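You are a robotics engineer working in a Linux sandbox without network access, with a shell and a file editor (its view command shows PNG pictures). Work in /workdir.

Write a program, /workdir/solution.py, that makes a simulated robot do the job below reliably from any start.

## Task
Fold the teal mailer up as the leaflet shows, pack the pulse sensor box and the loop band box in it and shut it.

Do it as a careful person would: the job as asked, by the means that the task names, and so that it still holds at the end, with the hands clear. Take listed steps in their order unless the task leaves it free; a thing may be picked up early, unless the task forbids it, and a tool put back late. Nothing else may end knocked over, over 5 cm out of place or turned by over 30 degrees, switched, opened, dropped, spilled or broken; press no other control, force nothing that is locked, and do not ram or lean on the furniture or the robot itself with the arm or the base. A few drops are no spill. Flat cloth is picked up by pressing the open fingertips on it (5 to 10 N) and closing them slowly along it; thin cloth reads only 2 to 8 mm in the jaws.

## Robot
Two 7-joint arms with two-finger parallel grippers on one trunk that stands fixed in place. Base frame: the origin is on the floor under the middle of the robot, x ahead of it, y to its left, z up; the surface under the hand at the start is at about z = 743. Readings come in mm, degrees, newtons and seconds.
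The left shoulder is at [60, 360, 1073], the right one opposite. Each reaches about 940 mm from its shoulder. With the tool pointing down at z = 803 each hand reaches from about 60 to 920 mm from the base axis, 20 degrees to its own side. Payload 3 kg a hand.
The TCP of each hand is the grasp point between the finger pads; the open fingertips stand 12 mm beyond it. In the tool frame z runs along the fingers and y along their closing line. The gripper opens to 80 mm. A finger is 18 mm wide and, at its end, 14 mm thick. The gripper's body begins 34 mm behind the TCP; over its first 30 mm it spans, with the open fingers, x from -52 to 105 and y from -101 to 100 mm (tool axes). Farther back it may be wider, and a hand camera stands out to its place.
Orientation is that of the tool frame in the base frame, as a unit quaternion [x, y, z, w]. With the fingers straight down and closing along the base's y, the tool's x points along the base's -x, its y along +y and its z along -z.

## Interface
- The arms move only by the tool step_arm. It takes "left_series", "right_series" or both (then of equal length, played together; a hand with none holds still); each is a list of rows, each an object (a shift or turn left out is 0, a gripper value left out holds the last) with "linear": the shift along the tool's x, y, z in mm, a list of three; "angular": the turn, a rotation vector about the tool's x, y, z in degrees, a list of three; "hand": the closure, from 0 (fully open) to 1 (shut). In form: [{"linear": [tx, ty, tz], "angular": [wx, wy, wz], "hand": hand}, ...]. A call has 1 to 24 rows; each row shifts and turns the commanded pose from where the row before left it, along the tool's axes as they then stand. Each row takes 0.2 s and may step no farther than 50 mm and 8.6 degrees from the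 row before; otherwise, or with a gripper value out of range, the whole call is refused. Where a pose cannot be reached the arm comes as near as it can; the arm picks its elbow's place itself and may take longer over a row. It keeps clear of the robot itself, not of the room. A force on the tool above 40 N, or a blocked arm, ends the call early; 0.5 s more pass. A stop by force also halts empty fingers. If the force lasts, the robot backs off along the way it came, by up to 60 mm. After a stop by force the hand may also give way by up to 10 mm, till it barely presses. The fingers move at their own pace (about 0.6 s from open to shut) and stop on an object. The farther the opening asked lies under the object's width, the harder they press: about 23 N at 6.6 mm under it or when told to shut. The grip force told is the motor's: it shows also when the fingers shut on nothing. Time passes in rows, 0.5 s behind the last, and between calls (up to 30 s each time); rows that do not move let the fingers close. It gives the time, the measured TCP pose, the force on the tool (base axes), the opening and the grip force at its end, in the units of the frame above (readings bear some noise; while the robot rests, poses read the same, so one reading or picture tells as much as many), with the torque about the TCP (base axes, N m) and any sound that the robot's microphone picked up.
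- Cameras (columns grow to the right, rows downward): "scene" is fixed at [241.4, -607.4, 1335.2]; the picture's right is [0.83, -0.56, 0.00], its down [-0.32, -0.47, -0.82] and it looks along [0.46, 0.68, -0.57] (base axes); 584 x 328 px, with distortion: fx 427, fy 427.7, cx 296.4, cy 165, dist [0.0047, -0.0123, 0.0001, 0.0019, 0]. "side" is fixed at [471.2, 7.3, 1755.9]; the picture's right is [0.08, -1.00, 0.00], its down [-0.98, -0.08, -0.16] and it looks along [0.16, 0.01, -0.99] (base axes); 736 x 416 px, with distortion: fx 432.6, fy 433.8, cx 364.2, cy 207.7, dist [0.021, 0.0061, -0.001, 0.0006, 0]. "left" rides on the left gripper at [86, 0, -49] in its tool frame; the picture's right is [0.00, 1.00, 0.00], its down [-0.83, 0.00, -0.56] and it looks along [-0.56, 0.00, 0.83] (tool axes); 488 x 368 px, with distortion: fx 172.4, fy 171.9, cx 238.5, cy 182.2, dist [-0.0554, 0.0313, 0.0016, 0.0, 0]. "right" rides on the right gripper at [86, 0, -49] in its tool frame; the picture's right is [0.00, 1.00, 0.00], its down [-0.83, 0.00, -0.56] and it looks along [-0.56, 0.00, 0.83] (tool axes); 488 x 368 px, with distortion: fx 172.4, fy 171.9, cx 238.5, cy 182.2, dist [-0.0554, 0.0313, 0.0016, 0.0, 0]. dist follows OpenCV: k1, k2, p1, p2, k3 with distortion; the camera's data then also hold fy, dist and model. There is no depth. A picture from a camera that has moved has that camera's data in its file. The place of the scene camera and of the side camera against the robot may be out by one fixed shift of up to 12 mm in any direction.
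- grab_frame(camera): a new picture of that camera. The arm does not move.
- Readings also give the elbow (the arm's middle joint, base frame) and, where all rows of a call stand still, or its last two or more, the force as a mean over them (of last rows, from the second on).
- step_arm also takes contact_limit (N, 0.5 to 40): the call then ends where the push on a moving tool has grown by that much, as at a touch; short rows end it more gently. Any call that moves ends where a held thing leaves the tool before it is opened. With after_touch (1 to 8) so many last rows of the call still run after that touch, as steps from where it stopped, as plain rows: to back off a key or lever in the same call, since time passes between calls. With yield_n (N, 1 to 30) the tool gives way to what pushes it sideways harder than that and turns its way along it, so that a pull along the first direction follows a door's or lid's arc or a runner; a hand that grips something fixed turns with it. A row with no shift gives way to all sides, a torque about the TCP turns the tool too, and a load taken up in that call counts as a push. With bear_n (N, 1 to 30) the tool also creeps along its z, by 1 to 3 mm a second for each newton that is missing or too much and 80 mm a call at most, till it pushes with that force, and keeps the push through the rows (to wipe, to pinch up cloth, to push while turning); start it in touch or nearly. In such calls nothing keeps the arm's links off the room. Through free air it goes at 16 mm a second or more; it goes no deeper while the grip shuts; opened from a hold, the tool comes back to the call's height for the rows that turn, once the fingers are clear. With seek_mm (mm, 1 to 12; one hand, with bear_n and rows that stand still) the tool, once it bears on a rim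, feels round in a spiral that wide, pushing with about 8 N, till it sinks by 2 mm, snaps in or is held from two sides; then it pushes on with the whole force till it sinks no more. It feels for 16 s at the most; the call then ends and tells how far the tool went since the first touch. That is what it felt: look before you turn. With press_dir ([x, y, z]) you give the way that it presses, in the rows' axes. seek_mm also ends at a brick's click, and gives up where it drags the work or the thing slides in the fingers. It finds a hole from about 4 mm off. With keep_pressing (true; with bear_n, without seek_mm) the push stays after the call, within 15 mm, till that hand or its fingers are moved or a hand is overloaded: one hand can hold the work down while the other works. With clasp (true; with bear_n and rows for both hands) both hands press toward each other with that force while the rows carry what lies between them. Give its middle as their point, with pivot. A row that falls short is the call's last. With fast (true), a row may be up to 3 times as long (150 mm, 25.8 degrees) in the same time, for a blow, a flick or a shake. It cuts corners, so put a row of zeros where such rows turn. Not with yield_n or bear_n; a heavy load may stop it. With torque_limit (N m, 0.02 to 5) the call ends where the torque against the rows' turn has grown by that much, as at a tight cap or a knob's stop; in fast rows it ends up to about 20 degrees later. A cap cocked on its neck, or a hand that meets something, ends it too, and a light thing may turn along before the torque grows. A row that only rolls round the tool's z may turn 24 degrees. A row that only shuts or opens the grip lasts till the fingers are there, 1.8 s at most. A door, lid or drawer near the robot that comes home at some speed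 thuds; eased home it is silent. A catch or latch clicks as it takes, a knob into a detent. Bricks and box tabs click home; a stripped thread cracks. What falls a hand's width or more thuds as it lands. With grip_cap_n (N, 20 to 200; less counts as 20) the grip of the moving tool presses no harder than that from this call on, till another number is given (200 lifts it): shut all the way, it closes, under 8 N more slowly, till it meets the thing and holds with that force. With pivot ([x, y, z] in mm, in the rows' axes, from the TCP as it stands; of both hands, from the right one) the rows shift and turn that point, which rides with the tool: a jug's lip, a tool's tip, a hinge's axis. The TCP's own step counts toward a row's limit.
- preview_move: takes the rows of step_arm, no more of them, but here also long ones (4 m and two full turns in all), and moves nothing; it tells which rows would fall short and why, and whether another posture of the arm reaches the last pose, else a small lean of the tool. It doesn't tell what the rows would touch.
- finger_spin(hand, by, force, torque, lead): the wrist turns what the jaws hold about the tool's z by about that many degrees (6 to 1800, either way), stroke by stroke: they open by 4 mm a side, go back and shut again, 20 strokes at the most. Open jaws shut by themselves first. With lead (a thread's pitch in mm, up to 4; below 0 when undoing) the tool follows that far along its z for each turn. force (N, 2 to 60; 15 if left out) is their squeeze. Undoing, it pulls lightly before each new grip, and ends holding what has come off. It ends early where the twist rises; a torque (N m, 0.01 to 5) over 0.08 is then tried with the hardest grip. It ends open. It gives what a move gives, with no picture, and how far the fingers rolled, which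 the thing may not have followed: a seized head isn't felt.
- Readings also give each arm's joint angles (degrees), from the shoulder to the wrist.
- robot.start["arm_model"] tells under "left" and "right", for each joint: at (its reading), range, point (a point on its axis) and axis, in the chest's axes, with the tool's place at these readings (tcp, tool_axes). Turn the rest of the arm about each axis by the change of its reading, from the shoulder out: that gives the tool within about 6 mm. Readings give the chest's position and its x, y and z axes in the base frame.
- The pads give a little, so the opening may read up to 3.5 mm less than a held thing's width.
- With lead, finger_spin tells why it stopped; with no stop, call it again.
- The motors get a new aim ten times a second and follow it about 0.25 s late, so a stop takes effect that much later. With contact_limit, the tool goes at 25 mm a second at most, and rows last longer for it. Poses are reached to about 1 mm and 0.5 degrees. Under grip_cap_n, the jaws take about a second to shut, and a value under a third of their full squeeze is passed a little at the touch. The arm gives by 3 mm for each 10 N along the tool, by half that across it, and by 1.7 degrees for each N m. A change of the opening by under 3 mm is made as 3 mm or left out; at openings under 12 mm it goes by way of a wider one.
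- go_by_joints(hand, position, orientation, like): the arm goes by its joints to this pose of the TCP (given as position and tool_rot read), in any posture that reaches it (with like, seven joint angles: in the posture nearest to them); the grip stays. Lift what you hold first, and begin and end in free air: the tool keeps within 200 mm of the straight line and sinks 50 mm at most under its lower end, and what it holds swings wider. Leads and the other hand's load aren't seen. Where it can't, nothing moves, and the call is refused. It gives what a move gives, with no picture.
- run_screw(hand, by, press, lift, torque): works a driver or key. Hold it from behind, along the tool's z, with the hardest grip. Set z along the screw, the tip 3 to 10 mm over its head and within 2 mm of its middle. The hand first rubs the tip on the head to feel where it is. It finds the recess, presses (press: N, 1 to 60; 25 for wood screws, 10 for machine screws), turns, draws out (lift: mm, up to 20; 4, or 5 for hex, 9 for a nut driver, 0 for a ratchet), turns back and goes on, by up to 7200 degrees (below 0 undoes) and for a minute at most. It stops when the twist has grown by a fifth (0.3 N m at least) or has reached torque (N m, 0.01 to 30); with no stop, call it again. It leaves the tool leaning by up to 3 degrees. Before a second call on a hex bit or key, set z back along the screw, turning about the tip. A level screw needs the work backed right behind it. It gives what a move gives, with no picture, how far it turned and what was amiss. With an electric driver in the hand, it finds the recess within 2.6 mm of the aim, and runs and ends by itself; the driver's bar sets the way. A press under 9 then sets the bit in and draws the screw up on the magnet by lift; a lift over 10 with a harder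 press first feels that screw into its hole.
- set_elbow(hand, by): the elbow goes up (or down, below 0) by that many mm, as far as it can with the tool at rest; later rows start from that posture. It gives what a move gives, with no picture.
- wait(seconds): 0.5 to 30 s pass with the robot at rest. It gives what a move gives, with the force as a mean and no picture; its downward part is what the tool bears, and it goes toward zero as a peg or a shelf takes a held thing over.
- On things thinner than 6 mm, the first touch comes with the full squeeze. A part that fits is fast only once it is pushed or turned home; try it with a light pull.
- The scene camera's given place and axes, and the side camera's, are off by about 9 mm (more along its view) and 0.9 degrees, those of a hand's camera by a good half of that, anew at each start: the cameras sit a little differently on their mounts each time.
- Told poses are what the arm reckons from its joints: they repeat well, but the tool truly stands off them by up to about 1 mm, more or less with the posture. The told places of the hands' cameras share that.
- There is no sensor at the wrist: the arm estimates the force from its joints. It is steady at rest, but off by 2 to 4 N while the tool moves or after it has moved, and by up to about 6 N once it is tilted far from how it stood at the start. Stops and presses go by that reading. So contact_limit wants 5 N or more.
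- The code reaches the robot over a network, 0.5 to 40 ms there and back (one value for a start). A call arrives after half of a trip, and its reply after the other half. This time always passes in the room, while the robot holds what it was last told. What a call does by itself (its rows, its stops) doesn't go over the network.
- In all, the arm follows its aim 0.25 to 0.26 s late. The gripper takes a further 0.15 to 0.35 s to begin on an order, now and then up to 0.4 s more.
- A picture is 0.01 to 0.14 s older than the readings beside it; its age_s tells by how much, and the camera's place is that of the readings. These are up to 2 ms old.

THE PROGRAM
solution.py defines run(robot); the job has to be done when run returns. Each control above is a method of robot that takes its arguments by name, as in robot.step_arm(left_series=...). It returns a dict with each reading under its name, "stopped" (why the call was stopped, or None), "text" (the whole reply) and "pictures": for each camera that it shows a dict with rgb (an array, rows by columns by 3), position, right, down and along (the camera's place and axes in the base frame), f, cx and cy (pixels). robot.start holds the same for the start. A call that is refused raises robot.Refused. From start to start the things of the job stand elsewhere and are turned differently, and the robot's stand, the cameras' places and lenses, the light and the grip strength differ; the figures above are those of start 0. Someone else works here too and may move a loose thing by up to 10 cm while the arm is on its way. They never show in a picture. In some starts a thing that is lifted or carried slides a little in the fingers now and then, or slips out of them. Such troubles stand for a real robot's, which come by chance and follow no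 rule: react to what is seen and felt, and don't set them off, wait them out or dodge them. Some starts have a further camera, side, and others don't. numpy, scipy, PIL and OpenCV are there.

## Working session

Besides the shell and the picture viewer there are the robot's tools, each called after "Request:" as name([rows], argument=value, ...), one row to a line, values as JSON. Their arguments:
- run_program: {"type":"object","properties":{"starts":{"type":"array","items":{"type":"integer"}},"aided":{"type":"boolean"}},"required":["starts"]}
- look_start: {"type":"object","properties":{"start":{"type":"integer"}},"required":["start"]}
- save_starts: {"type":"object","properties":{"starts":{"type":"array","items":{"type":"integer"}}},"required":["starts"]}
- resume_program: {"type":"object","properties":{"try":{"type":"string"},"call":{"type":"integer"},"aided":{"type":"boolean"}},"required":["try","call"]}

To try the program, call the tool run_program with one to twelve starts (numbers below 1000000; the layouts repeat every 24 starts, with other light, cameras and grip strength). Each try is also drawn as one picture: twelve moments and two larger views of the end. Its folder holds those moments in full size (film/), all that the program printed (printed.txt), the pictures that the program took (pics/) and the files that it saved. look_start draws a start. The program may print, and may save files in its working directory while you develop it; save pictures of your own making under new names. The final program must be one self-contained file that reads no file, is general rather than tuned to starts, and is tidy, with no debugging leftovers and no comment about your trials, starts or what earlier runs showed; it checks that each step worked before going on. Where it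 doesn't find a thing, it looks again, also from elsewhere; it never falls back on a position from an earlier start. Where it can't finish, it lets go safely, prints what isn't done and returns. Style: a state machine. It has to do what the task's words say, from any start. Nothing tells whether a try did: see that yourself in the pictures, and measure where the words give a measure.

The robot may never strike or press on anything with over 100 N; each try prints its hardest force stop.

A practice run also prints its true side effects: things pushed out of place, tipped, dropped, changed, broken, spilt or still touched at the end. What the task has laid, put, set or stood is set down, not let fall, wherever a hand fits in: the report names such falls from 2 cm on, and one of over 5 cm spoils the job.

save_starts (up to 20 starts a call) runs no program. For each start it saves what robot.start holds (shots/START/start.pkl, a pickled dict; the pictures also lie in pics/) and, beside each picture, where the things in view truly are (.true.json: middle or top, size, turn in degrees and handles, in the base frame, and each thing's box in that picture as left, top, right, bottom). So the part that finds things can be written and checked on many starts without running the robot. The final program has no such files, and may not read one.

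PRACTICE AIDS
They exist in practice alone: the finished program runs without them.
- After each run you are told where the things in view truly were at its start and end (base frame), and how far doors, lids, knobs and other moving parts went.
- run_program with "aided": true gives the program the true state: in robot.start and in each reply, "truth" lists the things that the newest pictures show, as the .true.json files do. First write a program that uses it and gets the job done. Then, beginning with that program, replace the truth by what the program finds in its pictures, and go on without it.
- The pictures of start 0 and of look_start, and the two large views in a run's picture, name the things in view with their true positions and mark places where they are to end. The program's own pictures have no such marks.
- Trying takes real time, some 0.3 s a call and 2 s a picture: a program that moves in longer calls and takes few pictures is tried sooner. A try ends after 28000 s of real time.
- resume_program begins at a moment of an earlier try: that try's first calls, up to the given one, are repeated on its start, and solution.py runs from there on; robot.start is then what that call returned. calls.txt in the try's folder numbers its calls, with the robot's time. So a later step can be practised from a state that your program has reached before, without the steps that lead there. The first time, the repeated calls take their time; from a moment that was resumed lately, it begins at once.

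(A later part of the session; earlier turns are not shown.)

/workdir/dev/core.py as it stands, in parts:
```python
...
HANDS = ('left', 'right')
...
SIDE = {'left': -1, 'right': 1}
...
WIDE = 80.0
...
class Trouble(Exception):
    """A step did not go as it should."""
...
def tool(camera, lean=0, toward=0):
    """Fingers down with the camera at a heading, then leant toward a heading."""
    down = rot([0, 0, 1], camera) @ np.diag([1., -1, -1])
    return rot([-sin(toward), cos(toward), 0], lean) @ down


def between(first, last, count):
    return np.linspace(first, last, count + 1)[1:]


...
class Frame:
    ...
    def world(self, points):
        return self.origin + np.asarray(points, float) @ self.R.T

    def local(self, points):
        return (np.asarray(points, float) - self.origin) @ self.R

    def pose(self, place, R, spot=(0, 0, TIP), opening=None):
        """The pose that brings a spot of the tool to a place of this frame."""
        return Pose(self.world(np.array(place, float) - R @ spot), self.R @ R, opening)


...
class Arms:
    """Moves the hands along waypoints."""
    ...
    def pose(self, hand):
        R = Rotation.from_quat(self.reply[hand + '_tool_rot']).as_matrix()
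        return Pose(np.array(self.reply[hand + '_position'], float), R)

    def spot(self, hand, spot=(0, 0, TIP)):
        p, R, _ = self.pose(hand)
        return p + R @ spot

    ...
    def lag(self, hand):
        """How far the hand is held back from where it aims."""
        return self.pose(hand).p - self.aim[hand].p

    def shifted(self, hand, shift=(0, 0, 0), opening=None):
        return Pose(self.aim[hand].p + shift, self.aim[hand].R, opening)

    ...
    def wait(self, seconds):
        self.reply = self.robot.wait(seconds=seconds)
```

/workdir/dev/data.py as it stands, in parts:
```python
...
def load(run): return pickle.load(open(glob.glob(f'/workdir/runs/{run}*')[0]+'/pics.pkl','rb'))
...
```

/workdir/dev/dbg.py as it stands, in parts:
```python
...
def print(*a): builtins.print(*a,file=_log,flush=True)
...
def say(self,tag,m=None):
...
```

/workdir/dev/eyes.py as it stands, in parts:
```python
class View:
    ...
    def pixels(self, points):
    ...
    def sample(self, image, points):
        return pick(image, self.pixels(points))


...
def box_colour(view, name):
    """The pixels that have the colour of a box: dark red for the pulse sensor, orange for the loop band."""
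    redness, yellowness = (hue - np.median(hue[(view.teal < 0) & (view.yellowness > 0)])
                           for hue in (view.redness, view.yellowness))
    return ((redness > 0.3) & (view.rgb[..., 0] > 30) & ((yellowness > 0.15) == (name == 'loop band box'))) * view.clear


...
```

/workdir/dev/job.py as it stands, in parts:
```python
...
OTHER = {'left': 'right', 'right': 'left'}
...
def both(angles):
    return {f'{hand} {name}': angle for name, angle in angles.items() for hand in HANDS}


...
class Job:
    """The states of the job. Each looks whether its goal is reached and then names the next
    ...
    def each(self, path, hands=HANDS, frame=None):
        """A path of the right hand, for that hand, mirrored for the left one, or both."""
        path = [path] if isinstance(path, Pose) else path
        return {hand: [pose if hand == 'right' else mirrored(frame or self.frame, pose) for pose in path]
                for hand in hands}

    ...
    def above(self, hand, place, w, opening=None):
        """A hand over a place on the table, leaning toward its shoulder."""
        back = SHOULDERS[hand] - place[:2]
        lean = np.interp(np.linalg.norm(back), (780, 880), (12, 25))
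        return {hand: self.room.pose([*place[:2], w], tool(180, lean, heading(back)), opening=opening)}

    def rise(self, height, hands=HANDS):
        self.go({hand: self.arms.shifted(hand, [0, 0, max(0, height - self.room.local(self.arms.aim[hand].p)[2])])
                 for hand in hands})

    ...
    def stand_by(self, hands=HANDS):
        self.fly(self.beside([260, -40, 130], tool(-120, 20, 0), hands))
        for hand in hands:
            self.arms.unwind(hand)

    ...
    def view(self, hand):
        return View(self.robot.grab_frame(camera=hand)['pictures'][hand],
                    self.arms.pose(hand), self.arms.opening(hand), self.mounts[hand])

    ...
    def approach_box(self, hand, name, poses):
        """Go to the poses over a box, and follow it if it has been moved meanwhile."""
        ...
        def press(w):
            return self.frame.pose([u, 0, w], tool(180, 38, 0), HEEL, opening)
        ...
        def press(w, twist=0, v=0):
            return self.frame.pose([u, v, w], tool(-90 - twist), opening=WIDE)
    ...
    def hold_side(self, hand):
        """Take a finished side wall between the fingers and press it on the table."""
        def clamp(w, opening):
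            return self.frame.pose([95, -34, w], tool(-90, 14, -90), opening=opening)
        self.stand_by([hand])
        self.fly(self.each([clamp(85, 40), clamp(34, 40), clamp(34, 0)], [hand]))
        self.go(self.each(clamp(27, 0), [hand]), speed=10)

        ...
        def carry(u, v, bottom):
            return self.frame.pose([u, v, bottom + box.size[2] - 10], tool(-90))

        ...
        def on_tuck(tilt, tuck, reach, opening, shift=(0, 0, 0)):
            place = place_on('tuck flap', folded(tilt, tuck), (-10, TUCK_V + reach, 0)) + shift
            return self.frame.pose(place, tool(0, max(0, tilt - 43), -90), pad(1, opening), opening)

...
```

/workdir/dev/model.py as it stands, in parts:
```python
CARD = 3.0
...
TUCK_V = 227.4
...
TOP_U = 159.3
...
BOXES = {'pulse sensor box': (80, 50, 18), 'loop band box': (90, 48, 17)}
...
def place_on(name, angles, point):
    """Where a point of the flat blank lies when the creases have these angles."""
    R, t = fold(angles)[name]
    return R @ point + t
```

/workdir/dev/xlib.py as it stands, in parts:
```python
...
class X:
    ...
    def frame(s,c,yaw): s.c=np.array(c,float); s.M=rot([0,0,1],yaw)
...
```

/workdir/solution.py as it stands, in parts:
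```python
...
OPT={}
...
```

```bash
cd /workdir; sed -n 1,12p runs/069_start77/log.txt | cut -c1-140; grep -A4 tilted runs/069_start{77,86}/log.txt -h | cut -c1-110; grep -h -A1 ' held .*L' runs/069_start{75,80,82,83}/log.txt | head -12| cut -c1-110; for s in 82 88; do grep -B3 -A8 TROUBLE runs/069_start$s/log.txt | cut -c1-130 | grep -v '^  in\|^Trou'; done
```

```text
0 == survey t=0 | moved 583,68,-7 y-68 t0 | 
15 see 0.85 0.83 at [582.7  68.4 733.1] -67.5 err -0.5 -0.1 y0.5  :
15 == clear_space t=21 | 
  ~ 17 pulse sensor box [666. 312. 743.] -> [702. 359. 743.] hand 45 last seen 17
  ! 25 stopped in row 6 (left hand): the force on the tool passed its limit at 40 N (the readings are from after the stop); the commanded po
25 =TROUBLE | 
  in clear_space:self.shift_box(hand, name, spot) > shift_box:self.go(over(box, -1, 0), speed=8) [  4.  41.  -4. 112.   9.  15.  -7.] [ -2. 
Trouble with making room: a move ended early: stopped in row 6 (left hand): the force on the tool passed its limit at 40 N (the readings are
28 == clear_space t=38 llag -0.2,-0.8,-0.3 | 
34 on box llag 0.2,0.3,3.3 | 
35 slid llag 2.0,-0.0,3.8 | 
38 == clear_space t=54 | 
88 tilted llag 0.2,-0.4,1.4 | moved 1,-4,28 y0 t15 | F-5 B-2
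  ~ 90 teal mailer [539. -70. 761.] -> [543. -70. 746.] hand 118 last seen 90
93 held llag 0.7,-0.1,5.0 | moved -0,-3,-0 y0 t0 | F1 B7 L6
  ! 94 stopped in row 8 (left hand): the force on the tool passed its limit at 40 N (the readings are from aft
96 up | moved -0,-3,-0 y0 t0 | B72 L11
--
65 tilted llag -0.0,-0.2,3.3 | moved 0,-5,26 y-0 t15 | F-4
  ~ 67 teal mailer [526. -67. 759.] -> [528. -67. 745.] hand 118 last seen 67
70 held | moved -1,-3,-0 y-0 t0 | F1 B7 L6
  ! 71 stopped in row 8 (left hand): the force on the tool passed its limit at 40 N (the readings are from aft
73 up | moved 0,-3,-0 y-0 t0 | B72 L11
59 held llag 0.8,0.8,5.4 | moved -2,-3,-0 y0 t0 | F1 B8 L6
61 up rlag -0.5,-0.3,-1.1 | moved -1,-4,-0 y0 t0 | B71 L11
--
111 held rlag -1.0,3.5,7.2 | B152 L-2 lb-43 rb-43
114 == crease_back t=288 rlag -1.1,2.3,2.8 | F90 B91 lf-22 lb-22 rf-22? rb-22
--
73 held llag 0.7,0.2,5.2 | moved -1,-3,0 y-0 t0 | F1 B8 L6
75 up rlag -0.3,1.1,0.4 | moved -1,-3,0 y-0 t0 | B71 L11
--
125 held rlag -1.4,3.3,8.3 | B151 L-2 lb-42 rb-42
128 == crease_back t=303 rlag -1.6,1.6,1.3 | F91 B91 lf-25 lb-22 rf-25? rb-22
--
291 carry [-7. -1. -3.] 0 llag -0.9,-0.2,-0.3 rgrip 46.4/22N | 
  ~ 292 loop band box [ 523. -445.  762.] -> [ 506. -358.  745.] hand 49 last seen 292
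  ! 292 stopped in row 10 (right hand): the held thing left the tool; the commanded pose is now the measured one
293 =TROUBLE | F89 B89 lf90 lb90 lo90 lt88 li91 rf90 rb90 ro90 rt88 ri91
296 == pack t=651 | F89 B89 lf90 lb90? lo90 lt88 li91? rf90 rb90 ro90 rt88 ri91
301 see 0.69 at [525.7 -66.7 735.6] -92.3 err 0.7 0.7 y-0.3  :
312 carry [-7. -1. -4.] 0 rgrip 46.4/18N | 
313 carry [-7. -1. -3.] 0 rgrip 46.4/19N | 
314 carry [-7. -1. -4.] 0 rgrip 46.4/19N | 
315 down rgrip 46.4/18N | 
276 carry [-7.  0. -4.] 0 lgrip 48.8/17N | 
  ~ 277 pulse sensor box [573. 358. 777.] -> [560. 308. 759.] hand 70 last seen 277
  ! 277 stopped in row 4 (left hand): the held thing left the tool; the commanded pose is now the measured one
278 =TROUBLE | F90 B89 lf90 lb90 lo90 lt89 li91 rf90 rb90 ro90 rt88 ri91
281 == pack t=648 | F90 B89 lf90 lb90 lo90 lt89 li91 rf90 rb90? ro90 rt88 ri91
287 see 0.70 at [530.6 -71.  748.7] -93.8 err -0.1 0.6 y0.2  :
298 carry [-7.  0. -3.] 0 llag 0.8,-0.5,-0.9 lgrip 48.8/18N | 
299 carry [-7. -1. -3.] 0 lgrip 48.8/18N | 
300 carry [-7.  0. -3.] 0 lgrip 48.8/18N | 
301 down lgrip 48.8/17N | 
```

```bash
cd /workdir && for f in runs/06[3-9]*/log.txt; do awk -v f=${f:5:11} '/ == /{s=$3} /~ .*box/{print f,s,$0}' $f; done | tr -s ' ' | sed 's/ box//; s/sensor//; s/band//' | cut -c1-110; grep -h 'on box' runs/06[6-9]*/log.txt | grep -o 'lag [^ ]*' | sed 's/.*,//' | sort -n | tr '\n' ' '
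```

```text
063_start6/ clear_space ~ 27 loop  [ 668. -309. 750.] -> [ 717. -324. 750.] hand 45 last seen 27
064_start44 clear_space ~ 19 loop  [ 704. -504. 775.] -> [ 627. -542. 747.] hand 92 last seen 19
065_start0/ pack ~ 314 pulse  [514. 197. 770.] -> [515. 130. 752.] hand 105 last seen 314
065_start44 pack ~ 295 pulse  [869. 203. 748.] -> [812. 191. 748.] hand 45 last seen 295
065_start44 pack ~ 297 pulse  [811. 191. 748.] -> [788. 186. 748.] hand 153 last seen 297
066_start49 pack ~ 281 pulse  [689. 348. 752.] -> [650. 322. 752.] hand 45 last seen 281
066_start49 pack ~ 283 pulse  [644. 318. 752.] -> [635. 312. 752.] hand 148 last seen 283
068_start33 clear_space ~ 17 pulse  [680. 380. 754.] -> [730. 406. 754.] hand 45 last seen 17
068_start33 pack ~ 278 pulse  [515. 431. 771.] -> [499. 225. 754.] hand 54 last seen 278
069_start77 clear_space ~ 17 pulse  [666. 312. 743.] -> [702. 359. 743.] hand 45 last seen 17
069_start78 clear_space ~ 17 pulse  [713. 236. 746.] -> [656. 238. 746.] hand 45 last seen 17
069_start78 clear_space ~ 19 pulse  [655. 238. 746.] -> [636. 239. 746.] hand 151 last seen 19
069_start80 clear_space ~ 27 loop  [ 650. -317. 754.] -> [ 626. -369. 754.] hand 46 last seen 27
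069_start80 clear_space ~ 29 loop  [ 626. -370. 754.] -> [ 618. -386. 754.] hand 150 last seen 29
069_start82 pack ~ 292 loop  [ 523. -445. 762.] -> [ 506. -358. 745.] hand 49 last seen 292
069_start83 clear_space ~ 17 pulse  [731. 289. 756.] -> [754. 351. 756.] hand 47 last seen 17
069_start88 pack ~ 277 pulse  [573. 358. 777.] -> [560. 308. 759.] hand 70 last seen 277
0.6 2.2 2.2 2.6 2.6 2.7 2.7 2.8 2.9 3.0 3.1 3.2 3.2 3.2 3.2 3.3 3.3 3.3 3.4 3.4 3.4 3.4 3.4 3.5 3.5 3.5 3.6 3.7 3.7 3.7 3.8 3.9 4.0 4.1 4.1 4.2 5.4 
```

```bash
cd /workdir && grep -c pressed runs/06[6-9]*/log.txt >/dev/null; for f in runs/06[6-9]*/log.txt; do echo -n "$(grep -c ' pinch ' $f) "; done; echo
dev/rep core.py <<'E'
    def grip(self, hand, opening):
=====
    def feel_down(self, hand, depth):
        """Lower a hand bit by bit, till it presses lightly on something or has gone this deep."""
        for _ in range(int(depth / 1.5)):
            self.go({hand: self.shifted(hand, [0, 0, -1.5])})
            if self.lag(hand)[2] > 2:
                break

    def grip(self, hand, opening):
E
dev/rep job.py <<'E'
    def is_packed(self, name):
        inside = self.frame.world(np.mgrid[-88:89:2, -52:53:2, 20:21].T[0])
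        return max(view.sample(box_colour(view, name), inside).mean() for view in self.views) > 0.03
=====
    def lies_inside(self, name, middle=0, reach=88):
        """Whether a box shows in the mailer, within reach of this u."""
        inside = self.frame.world(np.mgrid[middle - reach:middle + reach + 1:2, -52:53:2, 20:21].T[0])
        return max(view.sample(box_colour(view, name), inside).mean() for view in self.views) > 0.03
#####
    def hold_floor(self, hand, u, twist=0):
=====
    def hold_floor(self, hand, u, twist, depth):
#####
press(-1.5, twist), [hand])
=====
press(-depth, twist), [hand])
#####
self.hold_floor('left', 42)
=====
self.hold_floor('left', 42, 0, 0)
#####
self.hold_floor(helper, 5, 26)
=====
self.hold_floor(helper, 5, 26, 1.5)
#####
    def shift_box(self, hand, name, spot):
        """Press lightly on a box and slide it to a spot."""
        def over(box, gap, opening=WIDE):
            return self.above(hand, box.frame.origin, box.size[2] + gap, opening)
        box = self.approach_box(hand, name, over)
        self.fly(over(box, 25, 0))
        self.go(over(box, 8, 0))
        self.go(over(box, -1, 0), speed=8)
        self.say('on box')
        self.go(self.above(hand, spot, box.size[2] - 1), speed=40)
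=====
    def shift_box(self, hand, name, spot):
        """Press lightly on a box and slide it to a spot."""
        def over(box, gap, opening=WIDE):
            return self.above(hand, box.frame.origin, box.size[2] + gap, opening)
        box = self.approach_box(hand, name, over)
        self.fly(over(box, 25, 0))
        self.fly(over(box, 8, 0), speed=50)
        self.arms.feel_down(hand, 15)
        self.say('on box')
        self.go({hand: self.arms.shifted(hand, spot - box.frame.origin)}, speed=40)
#####
        """A hand over a place on the table, leaning toward its shoulder."""
=====
        """A hand over a place on the table, leaning toward its shoulder, or away from the folded mailer if that is near."""
        u, v, _ = self.frame.local(place)
        if self.latched and abs(u) < 220:
            return self.each(self.frame.pose([abs(u), v, w + 4], tool(180, 38, 0), opening=opening), [hand])
#####
        waiting = [name for name in BOXES if not self.is_packed(name)]
=====
        for hand, side in SIDE.items():
            if any(self.lies_inside(name, side * 85, 13) for name in BOXES):
                self.clear_wall(hand)
                return 'pack'
        waiting = [name for name in BOXES if not self.lies_inside(name)]
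#####
(([carry(side * 250, -25, 18)], 200),
                                ([carry(side * 225, -25, 77), carry(u, -25, 77), 
=====
(([carry(side * 250, -12, 18)], 200),
                                ([carry(side * 225, -12, 77), carry(u, -12, 77), 
#####
    def fold_wings(self):
=====
    def clear_wall(self, hand):
        """Slide a box in the mailer away from a side wall, where a wing of the lid has to go."""
        def over(u, v, w):
            return self.frame.pose([u, v, w], tool(-90), opening=0)
        self.stand_by([hand])
        self.fly(self.each([over(68, -12, 90), over(68, -8, 62)], [hand]), speed=100)
        self.arms.feel_down(hand, 44)
        self.say('on box')
        self.go({hand: self.arms.shifted(hand, self.frame.R @ [-SIDE[hand] * 26, 4, 0])}, speed=25)
        self.rise(90, [hand])

    def fold_wings(self):
#####
        self.meant = both({'outer wall': 90, 'wall top': 90, 'inner wall': 90})
        self.stand_by()
=====
        self.meant = {name: 90 for name in both({'outer wall': 90, 'wall top': 90, 'inner wall': 90}) if name in self.loose}
        self.stand_by()
        for hand in HANDS:
            if hand not in self.latched and self.angles[hand + ' wall top'] + self.angles[hand + ' inner wall'] > 65:
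                self.roll_again(hand)
                return 'roll_sides'
#####
    def astride(self, u, w, opening, lean=0):
=====
    def roll_again(self, hand):
        """Take a rolled side flap that has sprung back over its bend, stand it up and latch it."""
        def over_bend(angle, gap=0, opening=56):
            u, _, w = place_on('right outer wall', {'right outer wall': angle}, (TOP_U + 2 + gap, 0, 43))
            return self.astride(u, w, opening, 22 + 0.6 * (90 - angle))

        helper, start = OTHER[hand], self.angles[hand + ' outer wall']
        if helper in self.latched:
            self.hold_side(helper)
        self.fly(self.each([over_bend(start, 60, WIDE), over_bend(start, 25, WIDE)], [hand]))
        self.go(self.each([over_bend(start, 0, WIDE)] + [over_bend(a) for a in np.linspace(start, 90, 5)], [hand]), speed=25)
        self.say('stood')
        self.latch(hand)
        self.arms.grip(helper, 40)
        self.rise(100)

    def astride(self, u, w, opening, lean=0):
#####
        def on_edge(more_tilt, more_tuck, press):
            return on_tuck(tilt + more_tilt, tuck + more_tuck, 
=====
        def on_edge(more_tilt, bend, press):
            return on_tuck(tilt + more_tilt, max(tuck, bend), 
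#####
        self.stand_by(['right'])
        self.rise(270, ['right'])
=====
        self.stand_by(['right'])
        if tilt > 25:
            self.open_lid(tilt, tuck)
            return 'shut_lid'
        self.rise(270, ['right'])
#####
    def shut_lid(self):
=====
    def open_lid(self, tilt, tuck):
        """Bend a lid that has sprung half open back to upright, with a finger under its tuck flap."""
        def under(tilt, u=58, gap=14):
            place = place_on('tuck flap', {'back wall': 90, 'lid': tilt, 'tuck flap': tuck}, (u, TUCK_V + 32, gap))
            return self.frame.pose(place, tool(180, 80, 0), opening=0)

        self.meant = {'lid': 5, 'tuck flap': 35}
        self.fly({'right': [under(tilt, 150, 24), under(tilt, 58, 24)]}, speed=120)
        self.go({'right': [under(a) for a in np.linspace(tilt, -45, 9)]}, speed=60)
        self.say('opened')
        self.arms.wait(5)
        self.go({'right': [under(a) for a in between(-45, 20, 6)] + [under(20, 170)]}, speed=80)
        self.rise(110)

    def shut_lid(self):
E
cat > dev/x5.py <<'E'

_latch=Job.latch; ONCE=set(OPT.get('fault','').split(','))
def latch(self,hand):
    if hand in ONCE:
        ONCE.discard(hand)
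        self.go(self.each([self.astride(*p) for p in ((58, 55, 46, 10), (63, 36, 38, 3))],[hand]),12,turn=15)
        self.arms.grip(hand, 70); self.go(self.each([self.astride(63, 60, 70), self.frame.pose([95, -25, 100], tool(-90))], [hand])); self.stand_by([hand])
    else: _latch(self,hand)
Job.latch=latch
DROPS=[int(x) for x in OPT.get('drop','').split(',') if x]
_fly=Arms.fly; _go=Arms.go
def fly(self,paths,speed=240):
    L=sys._getframe(1).f_locals
    if DROPS and 'carry' in L and len(L.get('path',()))==3:
        h=L['hand']; _fly(self,{h:[L['path'][0],L['carry'](L['side']*DROPS.pop(0),-12,77)]}); _fly(self,{h:self.shifted(h,opening=80)}); print('DROPPED')
    _fly(self,paths,speed)
def go(self,paths,speed=240,turn=42):
    L=sys._getframe(1).f_locals
    if 'lid' in ONCE and 'on_lid' in L and speed==30:
        ONCE.discard('lid'); J=L['self']; _go(self,{'right':paths['right'][:2]},30); _go(self,{'right':self.shifted('right',[0,0,60],80)})
        _go(self,{'right':[L['on_lid'](a) for a in (-5,20,40,60,75,86)]},50); self.wait(5); J.rise(150); raise Trouble('sabotaged')
    _go(self,paths,speed,turn)
Arms.fly=fly; Arms.go=go
E
dev/mk x5.py 069_start80 roll_sides fault=left drop=80,108 stop=fold_wings
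```

```text
0 2 2 2 0 2 2 2 2 2 2 2 2 2 2 2 2 2 2 2 2 
resume 069_start80 call 229
```

Request:
resume_program(try="069_start80", call=229, aided=true)

```text
start 80: the program ran to its end; ended at 796 s after 150 calls; force stops 0; side effects: mb band was dropped, not set down; pulse sensor box was let fall 5 cm into its place; loop band box was let fall 8 cm into its place; picture: runs/070_start80/film.png
truly, at the start (base frame, mm): teal mailer middle [593.0, 76.0, 747.0], turned -63.0 degrees; pulse sensor box middle [659.0, 379.0, 755.0], turned -84.0 degrees; teal mailer inside top [596.0, 77.0, 749.0], turned -63.0 degrees; loop band box middle [650.0, -317.0, 754.0], turned -118.0 degrees; teal mailer left inner wall middle [504.0, 250.0, 747.0], turned to 0.0 degrees (shut 90.0, open 0.0); teal mailer left back ear middle [615.0, 221.0, 747.0], turned to 0.0 degrees (shut 90.0, open 0.0); teal mailer left wall top middle [519.0, 221.0, 747.0], turned to 0.0 degrees (shut 90.0, open 0.0); teal mailer left lid wing middle [698.0, 251.0, 747.0], turned to 0.0 degrees (shut 90.0, open 0.0); teal mailer left outer wall middle [534.0, 191.0, 747.0], turned to -0.0 degrees (shut 90.0, open 0.0); teal mailer right inner wall middle [682.0, -99.0, 747.0], turned to 0.0 degrees (shut 90.0, open 0.0); teal mailer right wall top middle [667.0, -70.0, 747.0], turned to 0.0 degrees (shut 90.0, open 0.0); teal mailer right front ear middle [571.0, -70.0, 747.0], turned to -0.0 degrees (shut 90.0, open 0.0); teal mailer right outer wall middle [651.0, -39.0, 747.0], turned to -0.0 degrees (shut 90.0, open 0.0); teal mailer left front ear middle [462.0, 144.0, 747.0], turned to -0.0 degrees (shut 90.0, open 0.0); teal mailer back wall middle [671.0,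 115.0, 747.0], turned to -0.0 degrees (shut 90.0, open 0.0); teal mailer lid middle [747.0, 154.0, 747.0], turned to -0.0 degrees (shut 90.0, open 0.0)
truly, at the end (base frame, mm): teal mailer middle [541.0, -62.0, 747.0], turned -91.0 degrees; pulse sensor box middle [540.0, -26.0, 758.0], turned 0.0 degrees; teal mailer inside top [545.0, -62.0, 749.0], turned -91.0 degrees; loop band box middle [541.0, -213.0, 754.0], turned 178.0 degrees; teal mailer right lid wing middle [597.0, -172.0, 864.0], turned to 0.0 degrees (shut 90.0, open 0.0); teal mailer left lid wing middle [600.0, 47.0, 864.0], turned to 0.0 degrees (shut 90.0, open 0.0); teal mailer right wall top middle [540.0, -157.0, 808.0], turned to 89.6 degrees (shut 90.0, open 0.0); teal mailer left wall top middle [543.0, 33.0, 808.0], turned to 88.3 degrees (shut 90.0, open 0.0); teal mailer tuck flap middle [598.0, -63.0, 945.0], turned to 0.9 degrees (shut 90.0, open 0.0); teal mailer left front ear middle [511.0, 34.0, 777.0], turned to 89.5 degrees (shut 90.0, open 0.0); teal mailer right front ear middle [508.0, -157.0, 777.0], turned to 89.5 degrees (shut 90.0, open 0.0); teal mailer right outer wall middle [540.0, -160.0, 778.0], turned to 89.5 degrees (shut 90.0, open 0.0); teal mailer left outer wall middle [543.0, 37.0, 778.0], turned to 89.5 degrees (shut 90.0, open 0.0); teal mailer right inner wall middle [540.0, -153.0, 778.0], turned to 89.7 degrees (shut 90.0, open 0.0); teal mailer left inner wall middle [543.0, 29.0, 778.0], turned to 91.0 degrees (shut 90.0, open 0.0); teal mailer right back ear middle [571.0, -158.0, 777.0], turned to 89.5 degrees (shut 90.0, open 0.0)
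truly, parts that move: teal mailer left inner wall turns from 90 (shut) to 0 (open) degrees: 0 at the start, 0 to 106.9 on the way, 91 at the end; teal mailer left back ear turns from 90 (shut) to 0 (open) degrees: 0 at the start, -42.2 to 141.8 on the way, 89.5 at the end; teal mailer left wall top turns from 90 (shut) to 0 (open) degrees: 0 at the start, -0.2 to 98.7 on the way, 88.3 at the end; teal mailer left lid wing turns from 90 (shut) to 0 (open) degrees: 0 at the start, 0 to 0 on the way, 0 at the end; teal mailer left outer wall turns from 90 (shut) to 0 (open) degrees: -0 at the start, -2.3 to 90.4 on the way, 89.5 at the end; teal mailer right inner wall turns from 90 (shut) to 0 (open) degrees: 0 at the start, 0 to 105.5 on the way, 89.7 at the end; teal mailer right wall top turns from 90 (shut) to 0 (open) degrees: 0 at the start, -0.2 to 90.8 on the way, 89.6 at the end; teal mailer right front ear turns from 90 (shut) to 0 (open) degrees: -0 at the start, -47.4 to 142.6 on the way, 89.5 at the end
```

```bash
cd /workdir; grep -v carry runs/070*/log.txt | cut -c1-150 | head -70
```

```text
229 == roll_sides t=561 | F89 B85 lf86 lb84 lo19 lt18 li5 rf85 rb85 ro18 rt20 ri4
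235 see 0.78 at [537.7 -69.8 744.7] -91.1 err -0.2 0.7 y-0.1  :
239 =upright rlag -0.7,0.0,-0.8 | moved -3,0,0 y0 t0 | F89 B85 lf88 lb87 lo73 lt29 li10 rf88 rb86 ro68 rt34 ri10
240 level llag -0.4,0.3,0.9 | lf90 lb90 lo90 lt77 li15 rf90 rb90 ro90 rt80 ri12
245 pinch rgrip 9.3/29N | lb88 lo82 lt87 li12 rt75 ri106
  ! 247 heard: click, click
247 pressed 23.0 rlag 0.0,0.6,9.1 rgrip 9.6/10N | B88 rt89 ri92
250 seated rlag -1.6,0.3,10.9 | 
  ! 254 stopped in row 5 (left hand): the held thing left the tool; the commanded pose is now the measured one
258 == roll_sides t=616 | moved -7,-1,0 y0 t0 | F88 B88 lf86 lb85 lo50 lt52 li30 rf90 rb90 ro90 rt89 ri91
263 see 0.67 at [538.6 -63.2 744.7] -90.9 err 0.1 1.6 y0.1 lt7/52 li76/30 : lo51 lt7 li76
269 stood rlag -0.4,0.7,6.7 rgrip 9.6/29N | lf88 lb88 lo79 lt66 li37
  ! 270 stopped in row 14 (left hand): the held thing left the tool; the commanded pose is now the measured one
273 pinch llag -1.3,0.8,1.4 lgrip 9.3/29N rlag -0.9,1.6,6.1 rgrip 9.6/29N | F88 lo90 lt73 li107
  ! 275 heard: click, click
275 pressed 22.9 llag -0.8,1.7,10.2 lgrip 9.6/9N rgrip 9.6/29N | B89 lt82 li98 rt90 ri90
278 seated llag 2.1,0.5,11.1 rgrip 9.6/29N | F89 lf90 lb90 lt89 li91
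283 == roll_sides t=665 | moved -2,-1,0 y-0 t0 | F89 B89 lf90? lb90? lo89 lt88 li91? rf90 rb90 ro90 rt90 ri90
288 see 0.74 at [538.3 -61.6 744.7] -90.6 err 0.6 0.3 y0.4  :
288 == pack t=671 | F89 B89 lf90 lb90 lo90 lt88 li91 rf90 rb90 ro90 rt90 ri90
DROPPED
303 =TROUBLE | F89 B89 lf90 lb90 lo90 lt88 li91 rf90? rb90? ro89 rt90 ri90
  in pack:raise Trouble(f'the {name} is not in the hand') [ 48.  30.  -9. 114.   8.  36.  34.] [ -4.   8. -12. 151.  72.  79.  22.]
Trouble with packing the boxes: the pulse sensor box is not in the hand
306 == pack t=697 | F89 B89 lf90 lb90 lo90 lt88 li91 rf90? rb90? ro89 rt90 ri90?
311 see 0.77 at [538.8 -61.6 744.7] -90.6 err 0.5 0.8 y0.4  :
321 on box llag 0.5,0.0,3.2 | 
  ~ 322 pulse sensor box [536.   9. 773.] -> [537.  -1. 775.] hand 41 last seen 322
  ~ 323 pulse sensor box [537.  -1. 775.] -> [537.   9. 774.] hand 63 last seen 323
323 == pack t=720 | F89 B89 lf90 lb90 lo90 lt88 li91 rf90? rb90? ro89 rt90 ri90
328 see 0.76 at [540.1 -62.4 744.7] -90.6 err 0.4 1.1 y0.4  :
338 on box llag 0.6,0.3,3.3 | 
  ~ 339 pulse sensor box [537.   8. 773.] -> [539.  -3. 775.] hand 41 last seen 339
  ~ 340 pulse sensor box [539.  -3. 775.] -> [539. -26. 758.] hand 61 last seen 340
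340 == pack t=743 llag -0.6,0.3,-0.9 | F89 B89 lf90 lb90 lo90 lt88 li91 rf90? rb90? ro89 rt90 ri90
345 see 0.78 at [541.9 -62.7 744.7] -90.7 err 0.6 0.9 y0.3  :
DROPPED
360 =TROUBLE | F89 B89 lf90? lb90? lo89 lt88 li91 rf90 rb90 ro90 rt90 ri90
  in pack:raise Trouble(f'the {name} is not in the hand') [ 16.   6. -11. 154.  92.  71.  22.] [ 42.  22. -13. 128.  10.  30.  23.]
Trouble with packing the boxes: the loop band box is not in the hand
363 == pack t=774 llag 0.8,0.3,-0.3 | F89 B89 lf90? lb90? lo89 lt88 li91? rf90 rb90 ro90 rt90 ri90
369 see 0.75 at [541.9 -62.  744.7] -90.7 err -0.0 0.9 y0.3  :
CRASH 1457, in f
    try: return getattr(Real,state)(job)
                ~~~~~~~~~~~~~~~~~~~^^^^^
  File "solution.py", line 1213, in pack
    self.shift_box(hand, name, self.frame.world([side * 310, 10, 0]))
    ~~~~~~~~~~~~~~^^^^^^^^^^^^^^^^^^^^^^^^^^^^^^^^^^^^^^^^^^^^^^^^^^^
  File "solution.py", line 799, in shift_box
    box = self.approach_box(hand, name, over)
  File "solution.py", line 740, in approach_box
    self.fly({hand: [poses(aimed, gap)[hand] for gap in (70, 25)]})
    ~~~~~~~~^^^^^^^^^^^^^^^^^^^^^^^^^^^^^^^^^^^^^^^^^^^^^^^^^^^^^^^
  File "solution.py", line 1480, in fly
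    _fly(self,paths,speed)
    ~~~~^^^^^^^^^^^^^^^^^^
  File "solution.py", line 184, in fly
    wanted = {hand: openings[hand] if goal.opening is None else goal.opening for hand, goal in goals.items()}
                                      ^^^^^^^^^^^^
AttributeError: 'list' object has no attribute 'opening'
```

```bash
cd /workdir && dev/rep job.py <<'E'
            return self.each(self.frame.pose([abs(u), v, w + 4], tool(180, 38, 0), opening=opening), [hand])
=====
            return {hand: self.frame.pose([u, v, w + 4], tool(90 + 90 * SIDE[hand], 45 * SIDE[hand], 0), opening=opening)}
E
dev/rep eyes.py <<'E'
        mask[tuple(np.round(view.pixels(world[shown])).astype(int).T[::-1])] = 1
=====
        places = np.round(view.pixels(world[shown])[:, ::-1]).astype(int)
        mask[tuple(np.clip(places, 0, np.array(mask.shape) - 1).T)] = 1
E
ls runs/070_start80/ | tr '\n' ' '; dev/mk x5.py 070_start80 pack5 fault=lid; tail -2 runs/070_start80/calls.txt
```

```text
calls.txt film film.png log.txt mem_pack.pkl mem_pack2.pkl mem_pack3.pkl mem_pack4.pkl mem_pack5.pkl mem_roll_sides.pkl mem_roll_sides2.pkl mem_roll_sides3.pkl pics pics.pkl printed.txt solution.py trace.pkl resume 070_start80 call 363
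378 793.7 s grab_frame
379 796.4 s step_arm
```

Request:
resume_program(try="070_start80", call=363, aided=true)

```text
start 80: the program ran to its end; ended at 1192 s after 179 calls; force stops 1, the hardest at 47 N; side effects: pulse sensor box was let fall 5 cm into its place; picture: runs/071_start80/film.png
truly, at the start (base frame, mm): teal mailer middle [593.0, 76.0, 747.0], turned -63.0 degrees; pulse sensor box middle [659.0, 379.0, 755.0], turned -84.0 degrees; teal mailer inside top [596.0, 77.0, 749.0], turned -63.0 degrees; loop band box middle [650.0, -317.0, 754.0], turned -118.0 degrees; teal mailer left inner wall middle [504.0, 250.0, 747.0], turned to 0.0 degrees (shut 90.0, open 0.0); teal mailer left back ear middle [615.0, 221.0, 747.0], turned to 0.0 degrees (shut 90.0, open 0.0); teal mailer left wall top middle [519.0, 221.0, 747.0], turned to 0.0 degrees (shut 90.0, open 0.0); teal mailer left lid wing middle [698.0, 251.0, 747.0], turned to 0.0 degrees (shut 90.0, open 0.0); teal mailer left outer wall middle [534.0, 191.0, 747.0], turned to -0.0 degrees (shut 90.0, open 0.0); teal mailer right inner wall middle [682.0, -99.0, 747.0], turned to 0.0 degrees (shut 90.0, open 0.0); teal mailer right wall top middle [667.0, -70.0, 747.0], turned to 0.0 degrees (shut 90.0, open 0.0); teal mailer right front ear middle [571.0, -70.0, 747.0], turned to -0.0 degrees (shut 90.0, open 0.0); teal mailer right outer wall middle [651.0, -39.0, 747.0], turned to -0.0 degrees (shut 90.0, open 0.0); teal mailer left front ear middle [462.0, 144.0, 747.0], turned to -0.0 degrees (shut 90.0, open 0.0); teal mailer back wall middle [671.0, 115.0, 747.0], turned to -0.0 degrees (shut 90.0, open 0.0); teal mailer lid middle [747.0, 154.0, 747.0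], turned to -0.0 degrees (shut 90.0, open 0.0)
truly, at the end (base frame, mm): teal mailer middle [602.0, -69.0, 747.0], turned -82.0 degrees; pulse sensor box middle [588.0, -34.0, 758.0], turned 8.0 degrees; teal mailer inside top [606.0, -68.0, 749.0], turned -82.0 degrees; loop band box middle [601.0, -103.0, 757.0], turned -174.0 degrees; teal mailer tuck flap middle [576.0, -72.0, 890.0], turned to -83.7 degrees (shut 90.0, open 0.0); teal mailer left lid wing middle [588.0, 12.0, 819.0], turned to 102.2 degrees (shut 90.0, open 0.0); teal mailer left wall top middle [590.0, 26.0, 808.0], turned to 88.8 degrees (shut 90.0, open 0.0); teal mailer lid middle [611.0, -68.0, 837.0], turned to 57.0 degrees (shut 90.0, open 0.0); teal mailer left outer wall middle [589.0, 29.0, 778.0], turned to 89.6 degrees (shut 90.0, open 0.0); teal mailer left front ear middle [558.0, 21.0, 776.0], turned to 89.5 degrees (shut 90.0, open 0.0); teal mailer left inner wall middle [590.0, 22.0, 778.0], turned to 90.5 degrees (shut 90.0, open 0.0); teal mailer left back ear middle [620.0, 30.0, 776.0], turned to 89.5 degrees (shut 90.0, open 0.0); teal mailer front wall middle [546.0, -76.0, 777.0], turned to 89.6 degrees (shut 90.0, open 0.0); teal mailer right lid wing middle [610.0, -151.0, 819.0], turned to 102.5 degrees (shut 90.0, open 0.0); teal mailer right wall top middle [615.0, -163.0, 808.0], turned to 89.2 degrees (shut 90.0, open 0.0); teal mailer right front ear middle [583.0, -167.0, 776.0], turned to 89.5 degrees (shut 90.0, open 0.0)
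truly, parts that move: teal mailer left inner wall turns from 90 (shut) to 0 (open) degrees: 0 at the start, 0 to 106.9 on the way, 90.5 at the end; teal mailer left back ear turns from 90 (shut) to 0 (open) degrees: 0 at the start, 0 to 90.1 on the way, 89.5 at the end; teal mailer left wall top turns from 90 (shut) to 0 (open) degrees: 0 at the start, 0 to 98.7 on the way, 88.8 at the end; teal mailer left lid wing turns from 90 (shut) to 0 (open) degrees: 0 at the start, 0 to 171 on the way, 102.2 at the end; teal mailer left outer wall turns from 90 (shut) to 0 (open) degrees: -0 at the start, -0 to 90.4 on the way, 89.6 at the end; teal mailer right inner wall turns from 90 (shut) to 0 (open) degrees: 0 at the start, 0 to 105.5 on the way, 90.1 at the end; teal mailer right wall top turns from 90 (shut) to 0 (open) degrees: 0 at the start, 0 to 90.8 on the way, 89.2 at the end; teal mailer right front ear turns from 90 (shut) to 0 (open) degrees: -0 at the start, -0 to 90 on the way, 89.5 at the end
```

```bash
cd /workdir; grep -v carry runs/071*/log.txt | sed -E 's/ [lr][fboti](8[89]|9[01])\??//g' | cut -c1-150 | head -70
```

```text
363 == pack t=774 llag 0.8,0.1,-0.2 | F89 B89
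369 see 0.76 at [541.8 -61.9 744.7] -90.8 err -0.1 0.8 y0.2  :
388 on box rlag 0.3,0.0,2.4 | 
  ~ 389 loop band box [ 541. -214.  754.] -> [ 548. -371.  754.] hand 25 last seen 389
389 slid rlag -0.6,1.1,2.5 | 
392 == pack t=814 | F89? B89?
398 see 0.78 at [542.  -62.1 744.7] -90.7 err 0.1 1.0 y0.3  :
413 down rgrip 46.5/16N | 
415 == pack t=843 | F89 B89
420 see 0.80 at [541.9 -62.  744.7] -90.6 err -0.0 0.9 y0.4  :
420 == fold_wings t=850 | F89 B89
425 in rlag -0.4,0.7,6.4 rgrip 9.6/29N | lw139
426 pinched llag 0.6,-1.1,-0.4 rgrip 9.6/29N | lw171
431 == fold_wings t=901 llag -0.2,0.1,-1.4 | F90 B91 lw102
436 see 0.79 at [542.1 -61.6 744.7] -90.5 err 0.6 0.1 y0.5  : lw102
441 in llag 0.3,0.5,7.0 lgrip 9.6/29N rlag 0.6,-0.4,-0.9 | rw136
442 pinched lgrip 9.6/30N rgrip 8.4/2N | rw171
447 == fold_wings t=963 llag -0.3,-1.0,-0.0 rlag -0.4,-1.0,-0.5 | F90 B91 lw102 rw103
453 see 0.78 at [543.3 -62.2 744.7] -90.3 err 0.2 0.3 y-0.3  : rw103
453 == shut_lid t=971 | F89 B91 lw102 rw103
461 edge llag 0.1,1.1,5.0 rlag -0.1,0.1,9.2 rgrip 64.5/2N | L11 T9
463 corner rlag 0.1,-0.3,2.3 rgrip 47.1/2N | L2 T108
  ! 466 stopped in row 21 (right hand): the held thing left the tool; the commanded pose is now the measured one
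469 =TROUBLE llag -0.2,1.5,-0.3 rlag 0.4,0.4,-0.8 | moved 1,6,0 y0 t0 | F90? B90? L86? T-29? lw102? rw103?
  in shut_lid:self.go({'right': [on_tuck(a, 109, reach, 46) for a, reach i [ 27.  23.  -7. 126.  95.  61.  35.] [ 38.  13.  -3. 130.   1.  36. -55.]
Trouble with shutting the lid: sabotaged
472 == shut_lid t=1020 llag 0.5,-1.0,-0.2 | moved 1,6,0 y0 t0 | F90? B90? L86? T-29? lw102? rw103?
477 see 0.81 at [547.7 -63.8 744.7] -89.5 err 0.8 -1.3 y0.5  : L52 T-7
483 opened llag 1.1,1.0,5.2 rlag 0.5,-0.6,1.9 | B88 L-42 T-10
486 == shut_lid t=1057 rlag 0.6,-0.7,0.8 | F90 B89 L-6 T-6 lw102 rw103
492 see 0.77 at [548.9 -64.5 744.7] -89.5 err -0.5 0.9 y0.5  : L-7 T-11
499 edge llag -0.5,1.7,5.2 rlag 0.1,-0.0,1.8 | B90 L20 T-47
501 corner rlag 0.5,0.1,0.9 | L47 T-110
  ~ 502 pulse sensor box [546. -29. 758.] -> [558. -29. 758.] hand 92 last seen 502
  ~ 502 loop band box [552. -99. 757.] -> [568. -99. 757.] hand 123 last seen 502
  ~ 502 teal mailer [548. -65. 747.] -> [562. -65. 747.] hand 124 last seen 502
  ! 502 stopped in row 20 (right hand): the force on the tool passed its limit at 47 N (the readings are from after the stop); the commanded pose is n
502 =TROUBLE | moved 1,13,0 y3 t0 | F90 B90 L69 T-74 lw102 rw102
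  in shut_lid:self.go({'right': [on_tuck(a, 109, reach, 46) for a, reach i [ 16.  33.   5. 122.  97.  56.  27.] [ 42.  18.  -9. 133. -15.  18. -43.]
Trouble with shutting the lid: a move ended early: stopped in row 20 (right hand): the force on the tool passed its limit at 47 N (the readings are fr
505 == shut_lid t=1101 rlag 0.3,-0.0,-1.0 | moved -0,13,0 y2 t0 | F90 B90 L48 T-59 lw102 rw102
511 see 0.55 at [562.  -66.9 744.7] -86.9 err -0.0 1.0 y0.1 L40/49 T-17/-56 : L40 T-17
518 opened llag 0.7,1.4,5.1 | moved 2,-1,0 y-0 t0 | L-24 T-72
521 == shut_lid t=1140 | moved 2,-1,0 y-0 t0 | F90 B90 T-64 lw102 rw102
526 see 0.66 at [561.8 -68.4 744.7] -86.9 err -0.6 0.8 y0.1  : L-1 T37
533 edge llag 0.4,1.9,5.0 | 
535 corner rlag 0.0,1.6,4.4 | L4 T-133
  ~ 536 pulse sensor box [558. -33. 758.] -> [576. -35. 758.] hand 83 last seen 536
  ~ 536 loop band box [ 566. -104.  757.] -> [ 591. -104.  757.] hand 94 last seen 536
  ~ 536 teal mailer [561. -69. 747.] -> [591. -70. 747.] hand 90 last seen 536
536 in llag 0.3,1.9,4.2 rlag -0.2,-0.6,-1.0 | moved 3,29,0 y6 t0 | L92 T-138
537 down rlag -0.7,3.2,14.8 | moved 2,34,0 y5 t0 | 
Not done: shutting the lid
```

```bash
cd /workdir; for f in runs/06[6-9]*/log.txt; do grep -h ' edge ' $f | sed -E 's/.*rlag [^,]*,([^ ]*) .*\|/\1/; s/[lr]w[0-9]+//g' | tr '\n' ';'; done; echo; for f in runs/06[6-9]*/log.txt; do grep -h ' corner ' $f | sed -E 's/.*\|//; s/[lr]w[0-9]+//g' | tr '\n' ';'; done
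```

```text
-0.4,10.0 L11 T13;0.1,9.7 L12 T10;0.3,9.6 L11 T10;-0.3,11.0 L11 T12;-0.4,9.8 B91 L11 T8;-0.3,10.1 L11 T12;0.9,9.2 B91 L11 T9;0.9,9.0 L11 T9 ;1.2,8.0 L11 T12;0.9,9.3 B91 L12 T8;0.8,9.0 L11 T11;-0.2,9.8 B91 L10 T8;0.5,8.8 L11 T9;0.6,7.9 L11 T10;-0.1,9.3 L11 T10;-0.5,9.3 L12 T10;0.4,11.1 L11 T12;0.0,9.2 B91 L11 T8;-0.5,10.6 L12 T8;
 L2 T111; L3 T108; L2 T109; L2 T106; L2 T109; L3 T111; L2 T108; L2 T108; L3 T111; L3 T110; L2 T111; L1 T108; L2 T110; L2 T110; L2 T110; L3 T109; B90 L1 T110; L2 T108; L3 T107;
```

```bash
cd /workdir && dev/rep job.py <<'E'
        self.rise(270, ['right'])
=====
        self.rise(270, ['right'])
        if tuck < -4:
            self.bend_tuck(tilt, tuck)
            return 'shut_lid'
#####
        self.meant = {'lid': 5, 'tuck flap': 35}
=====
        self.meant = {'lid': 0, 'tuck flap': 0.7 * tuck}
#####
np.linspace(tilt, -45, 9)]}, speed=60)
=====
np.linspace(tilt, -36, 9)]}, speed=60)
#####
between(-45, 20, 6)]
=====
between(-36, 20, 6)]
#####
    def shut_lid(self):
=====
    def bend_tuck(self, tilt, tuck):
        """Take a tuck flap that leans backward loosely between the fingers and bend it forward."""
        def fork(angle, reach, opening):
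            place = place_on('tuck flap', {**self.angles, 'tuck flap': angle}, (0, TUCK_V + reach, CARD / 2))
            return self.frame.pose(place, tool(0, tilt + angle, -90), opening=opening)

        self.meant = {'tuck flap': 20}
        self.fly({'right': [fork(tuck, 80, 40), fork(tuck, 18, 40), fork(tuck, 18, 13)]}, speed=120)
        self.go({'right': [fork(a, 18, 13) for a in between(tuck, 62, 6)]}, turn=25)
        self.say('bent')
        self.go({'right': [fork(40, 18, 13), fork(20, 18, 40), fork(20, 80, 40)]}, speed=60, turn=25)
        self.rise(110)

    def shut_lid(self):
#####
    'shut_lid': (5, 
=====
    'shut_lid': (9, 
E
grep -h -B1 '== shut_lid' runs/06[6-9]*/log.txt | grep see | grep -o 'T-\?[0-9]*/-\?[0-9]*' | tr '\n' ' '; python3 -c "
import pickle,glob
print([round(pickle.load(open(f,'rb'))['job']['angles']['tuck flap'],1) for f in glob.glob('runs/06[5-9]*/mem_shut_lid.pkl')])" | sed 's/np.float64//g'; dev/mk 071_start80 shut_lid2
```

```text
[(0.4), (1.2), (0.7), (-0.6), (1.6), (2.2), (1.6), (-2.0), (1.5), (4.7), (3.2), (1.4), (0.6), (2.1), (1.9), (1.0), (0.5), (-0.7), (-1.0), (0.8), (-0.2), (1.5)]
resume 071_start80 call 472
```

Request:
resume_program(try="071_start80", call=472, aided=true)

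```text
start 80: the program ran to its end; ended at 1152 s after 54 calls; force stops 0; side effects: pulse sensor box was let fall 5 cm into its place; picture: runs/072_start80/film.png
truly, at the start (base frame, mm): teal mailer middle [593.0, 76.0, 747.0], turned -63.0 degrees; pulse sensor box middle [659.0, 379.0, 755.0], turned -84.0 degrees; teal mailer inside top [596.0, 77.0, 749.0], turned -63.0 degrees; loop band box middle [650.0, -317.0, 754.0], turned -118.0 degrees; teal mailer left inner wall middle [504.0, 250.0, 747.0], turned to 0.0 degrees (shut 90.0, open 0.0); teal mailer left back ear middle [615.0, 221.0, 747.0], turned to 0.0 degrees (shut 90.0, open 0.0); teal mailer left wall top middle [519.0, 221.0, 747.0], turned to 0.0 degrees (shut 90.0, open 0.0); teal mailer left lid wing middle [698.0, 251.0, 747.0], turned to 0.0 degrees (shut 90.0, open 0.0); teal mailer left outer wall middle [534.0, 191.0, 747.0], turned to -0.0 degrees (shut 90.0, open 0.0); teal mailer right inner wall middle [682.0, -99.0, 747.0], turned to 0.0 degrees (shut 90.0, open 0.0); teal mailer right wall top middle [667.0, -70.0, 747.0], turned to 0.0 degrees (shut 90.0, open 0.0); teal mailer right front ear middle [571.0, -70.0, 747.0], turned to -0.0 degrees (shut 90.0, open 0.0); teal mailer right outer wall middle [651.0, -39.0, 747.0], turned to -0.0 degrees (shut 90.0, open 0.0); teal mailer left front ear middle [462.0, 144.0, 747.0], turned to -0.0 degrees (shut 90.0, open 0.0); teal mailer back wall middle [671.0, 115.0, 747.0], turned to -0.0 degrees (shut 90.0, open 0.0); teal mailer lid middle [747.0, 154.0, 747.0], turned to -0.0 degrees (shut 90.0, open 0.0)
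truly, at the end (base frame, mm): teal mailer middle [548.0, -65.0, 747.0], turned -90.0 degrees; pulse sensor box middle [546.0, -29.0, 758.0], turned 1.0 degrees; teal mailer left wall top middle [548.0, 31.0, 808.0], turned to 88.8 degrees (shut 90.0, open 0.0); teal mailer right wall top middle [549.0, -160.0, 808.0], turned to 89.2 degrees (shut 90.0, open 0.0); teal mailer left outer wall middle [548.0, 34.0, 778.0], turned to 89.5 degrees (shut 90.0, open 0.0); teal mailer right outer wall middle [549.0, -163.0, 778.0], turned to 89.5 degrees (shut 90.0, open 0.0); teal mailer left inner wall middle [548.0, 27.0, 778.0], turned to 90.6 degrees (shut 90.0, open 0.0); teal mailer right inner wall middle [549.0, -156.0, 778.0], turned to 90.1 degrees (shut 90.0, open 0.0); teal mailer left lid wing middle [549.0, 18.0, 784.0], turned to 102.2 degrees (shut 90.0, open 0.0); teal mailer right lid wing middle [550.0, -147.0, 784.0], turned to 102.6 degrees (shut 90.0, open 0.0); teal mailer front wall middle [491.0, -65.0, 777.0], turned to 89.3 degrees (shut 90.0, open 0.0); teal mailer tuck flap middle [495.0, -65.0, 776.0], turned to 88.1 degrees (shut 90.0, open 0.0); teal mailer lid middle [549.0, -65.0, 806.0], turned to 91.5 degrees (shut 90.0, open 0.0); teal mailer back wall middle [604.0, -64.0, 778.0], turned to 91.0 degrees (shut 90.0, open 0.0)
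truly, parts that move: teal mailer left inner wall turns from 90 (shut) to 0 (open) degrees: 0 at the start, 0 to 91.8 on the way, 90.6 at the end; teal mailer left back ear turns from 90 (shut) to 0 (open) degrees: 0 at the start, 0 to 0 on the way, 0 at the end; teal mailer left wall top turns from 90 (shut) to 0 (open) degrees: 0 at the start, 0 to 89 on the way, 88.8 at the end; teal mailer left lid wing turns from 90 (shut) to 0 (open) degrees: 0 at the start, 0 to 171 on the way, 102.2 at the end; teal mailer left outer wall turns from 90 (shut) to 0 (open) degrees: -0 at the start, -0 to 90.3 on the way, 89.5 at the end; teal mailer right inner wall turns from 90 (shut) to 0 (open) degrees: 0 at the start, 0 to 90.6 on the way, 90.1 at the end; teal mailer right wall top turns from 90 (shut) to 0 (open) degrees: 0 at the start, 0 to 90.5 on the way, 89.2 at the end; teal mailer right front ear turns from 90 (shut) to 0 (open) degrees: -0 at the start, -0 to 89.8 on the way, 89.5 at the end
```

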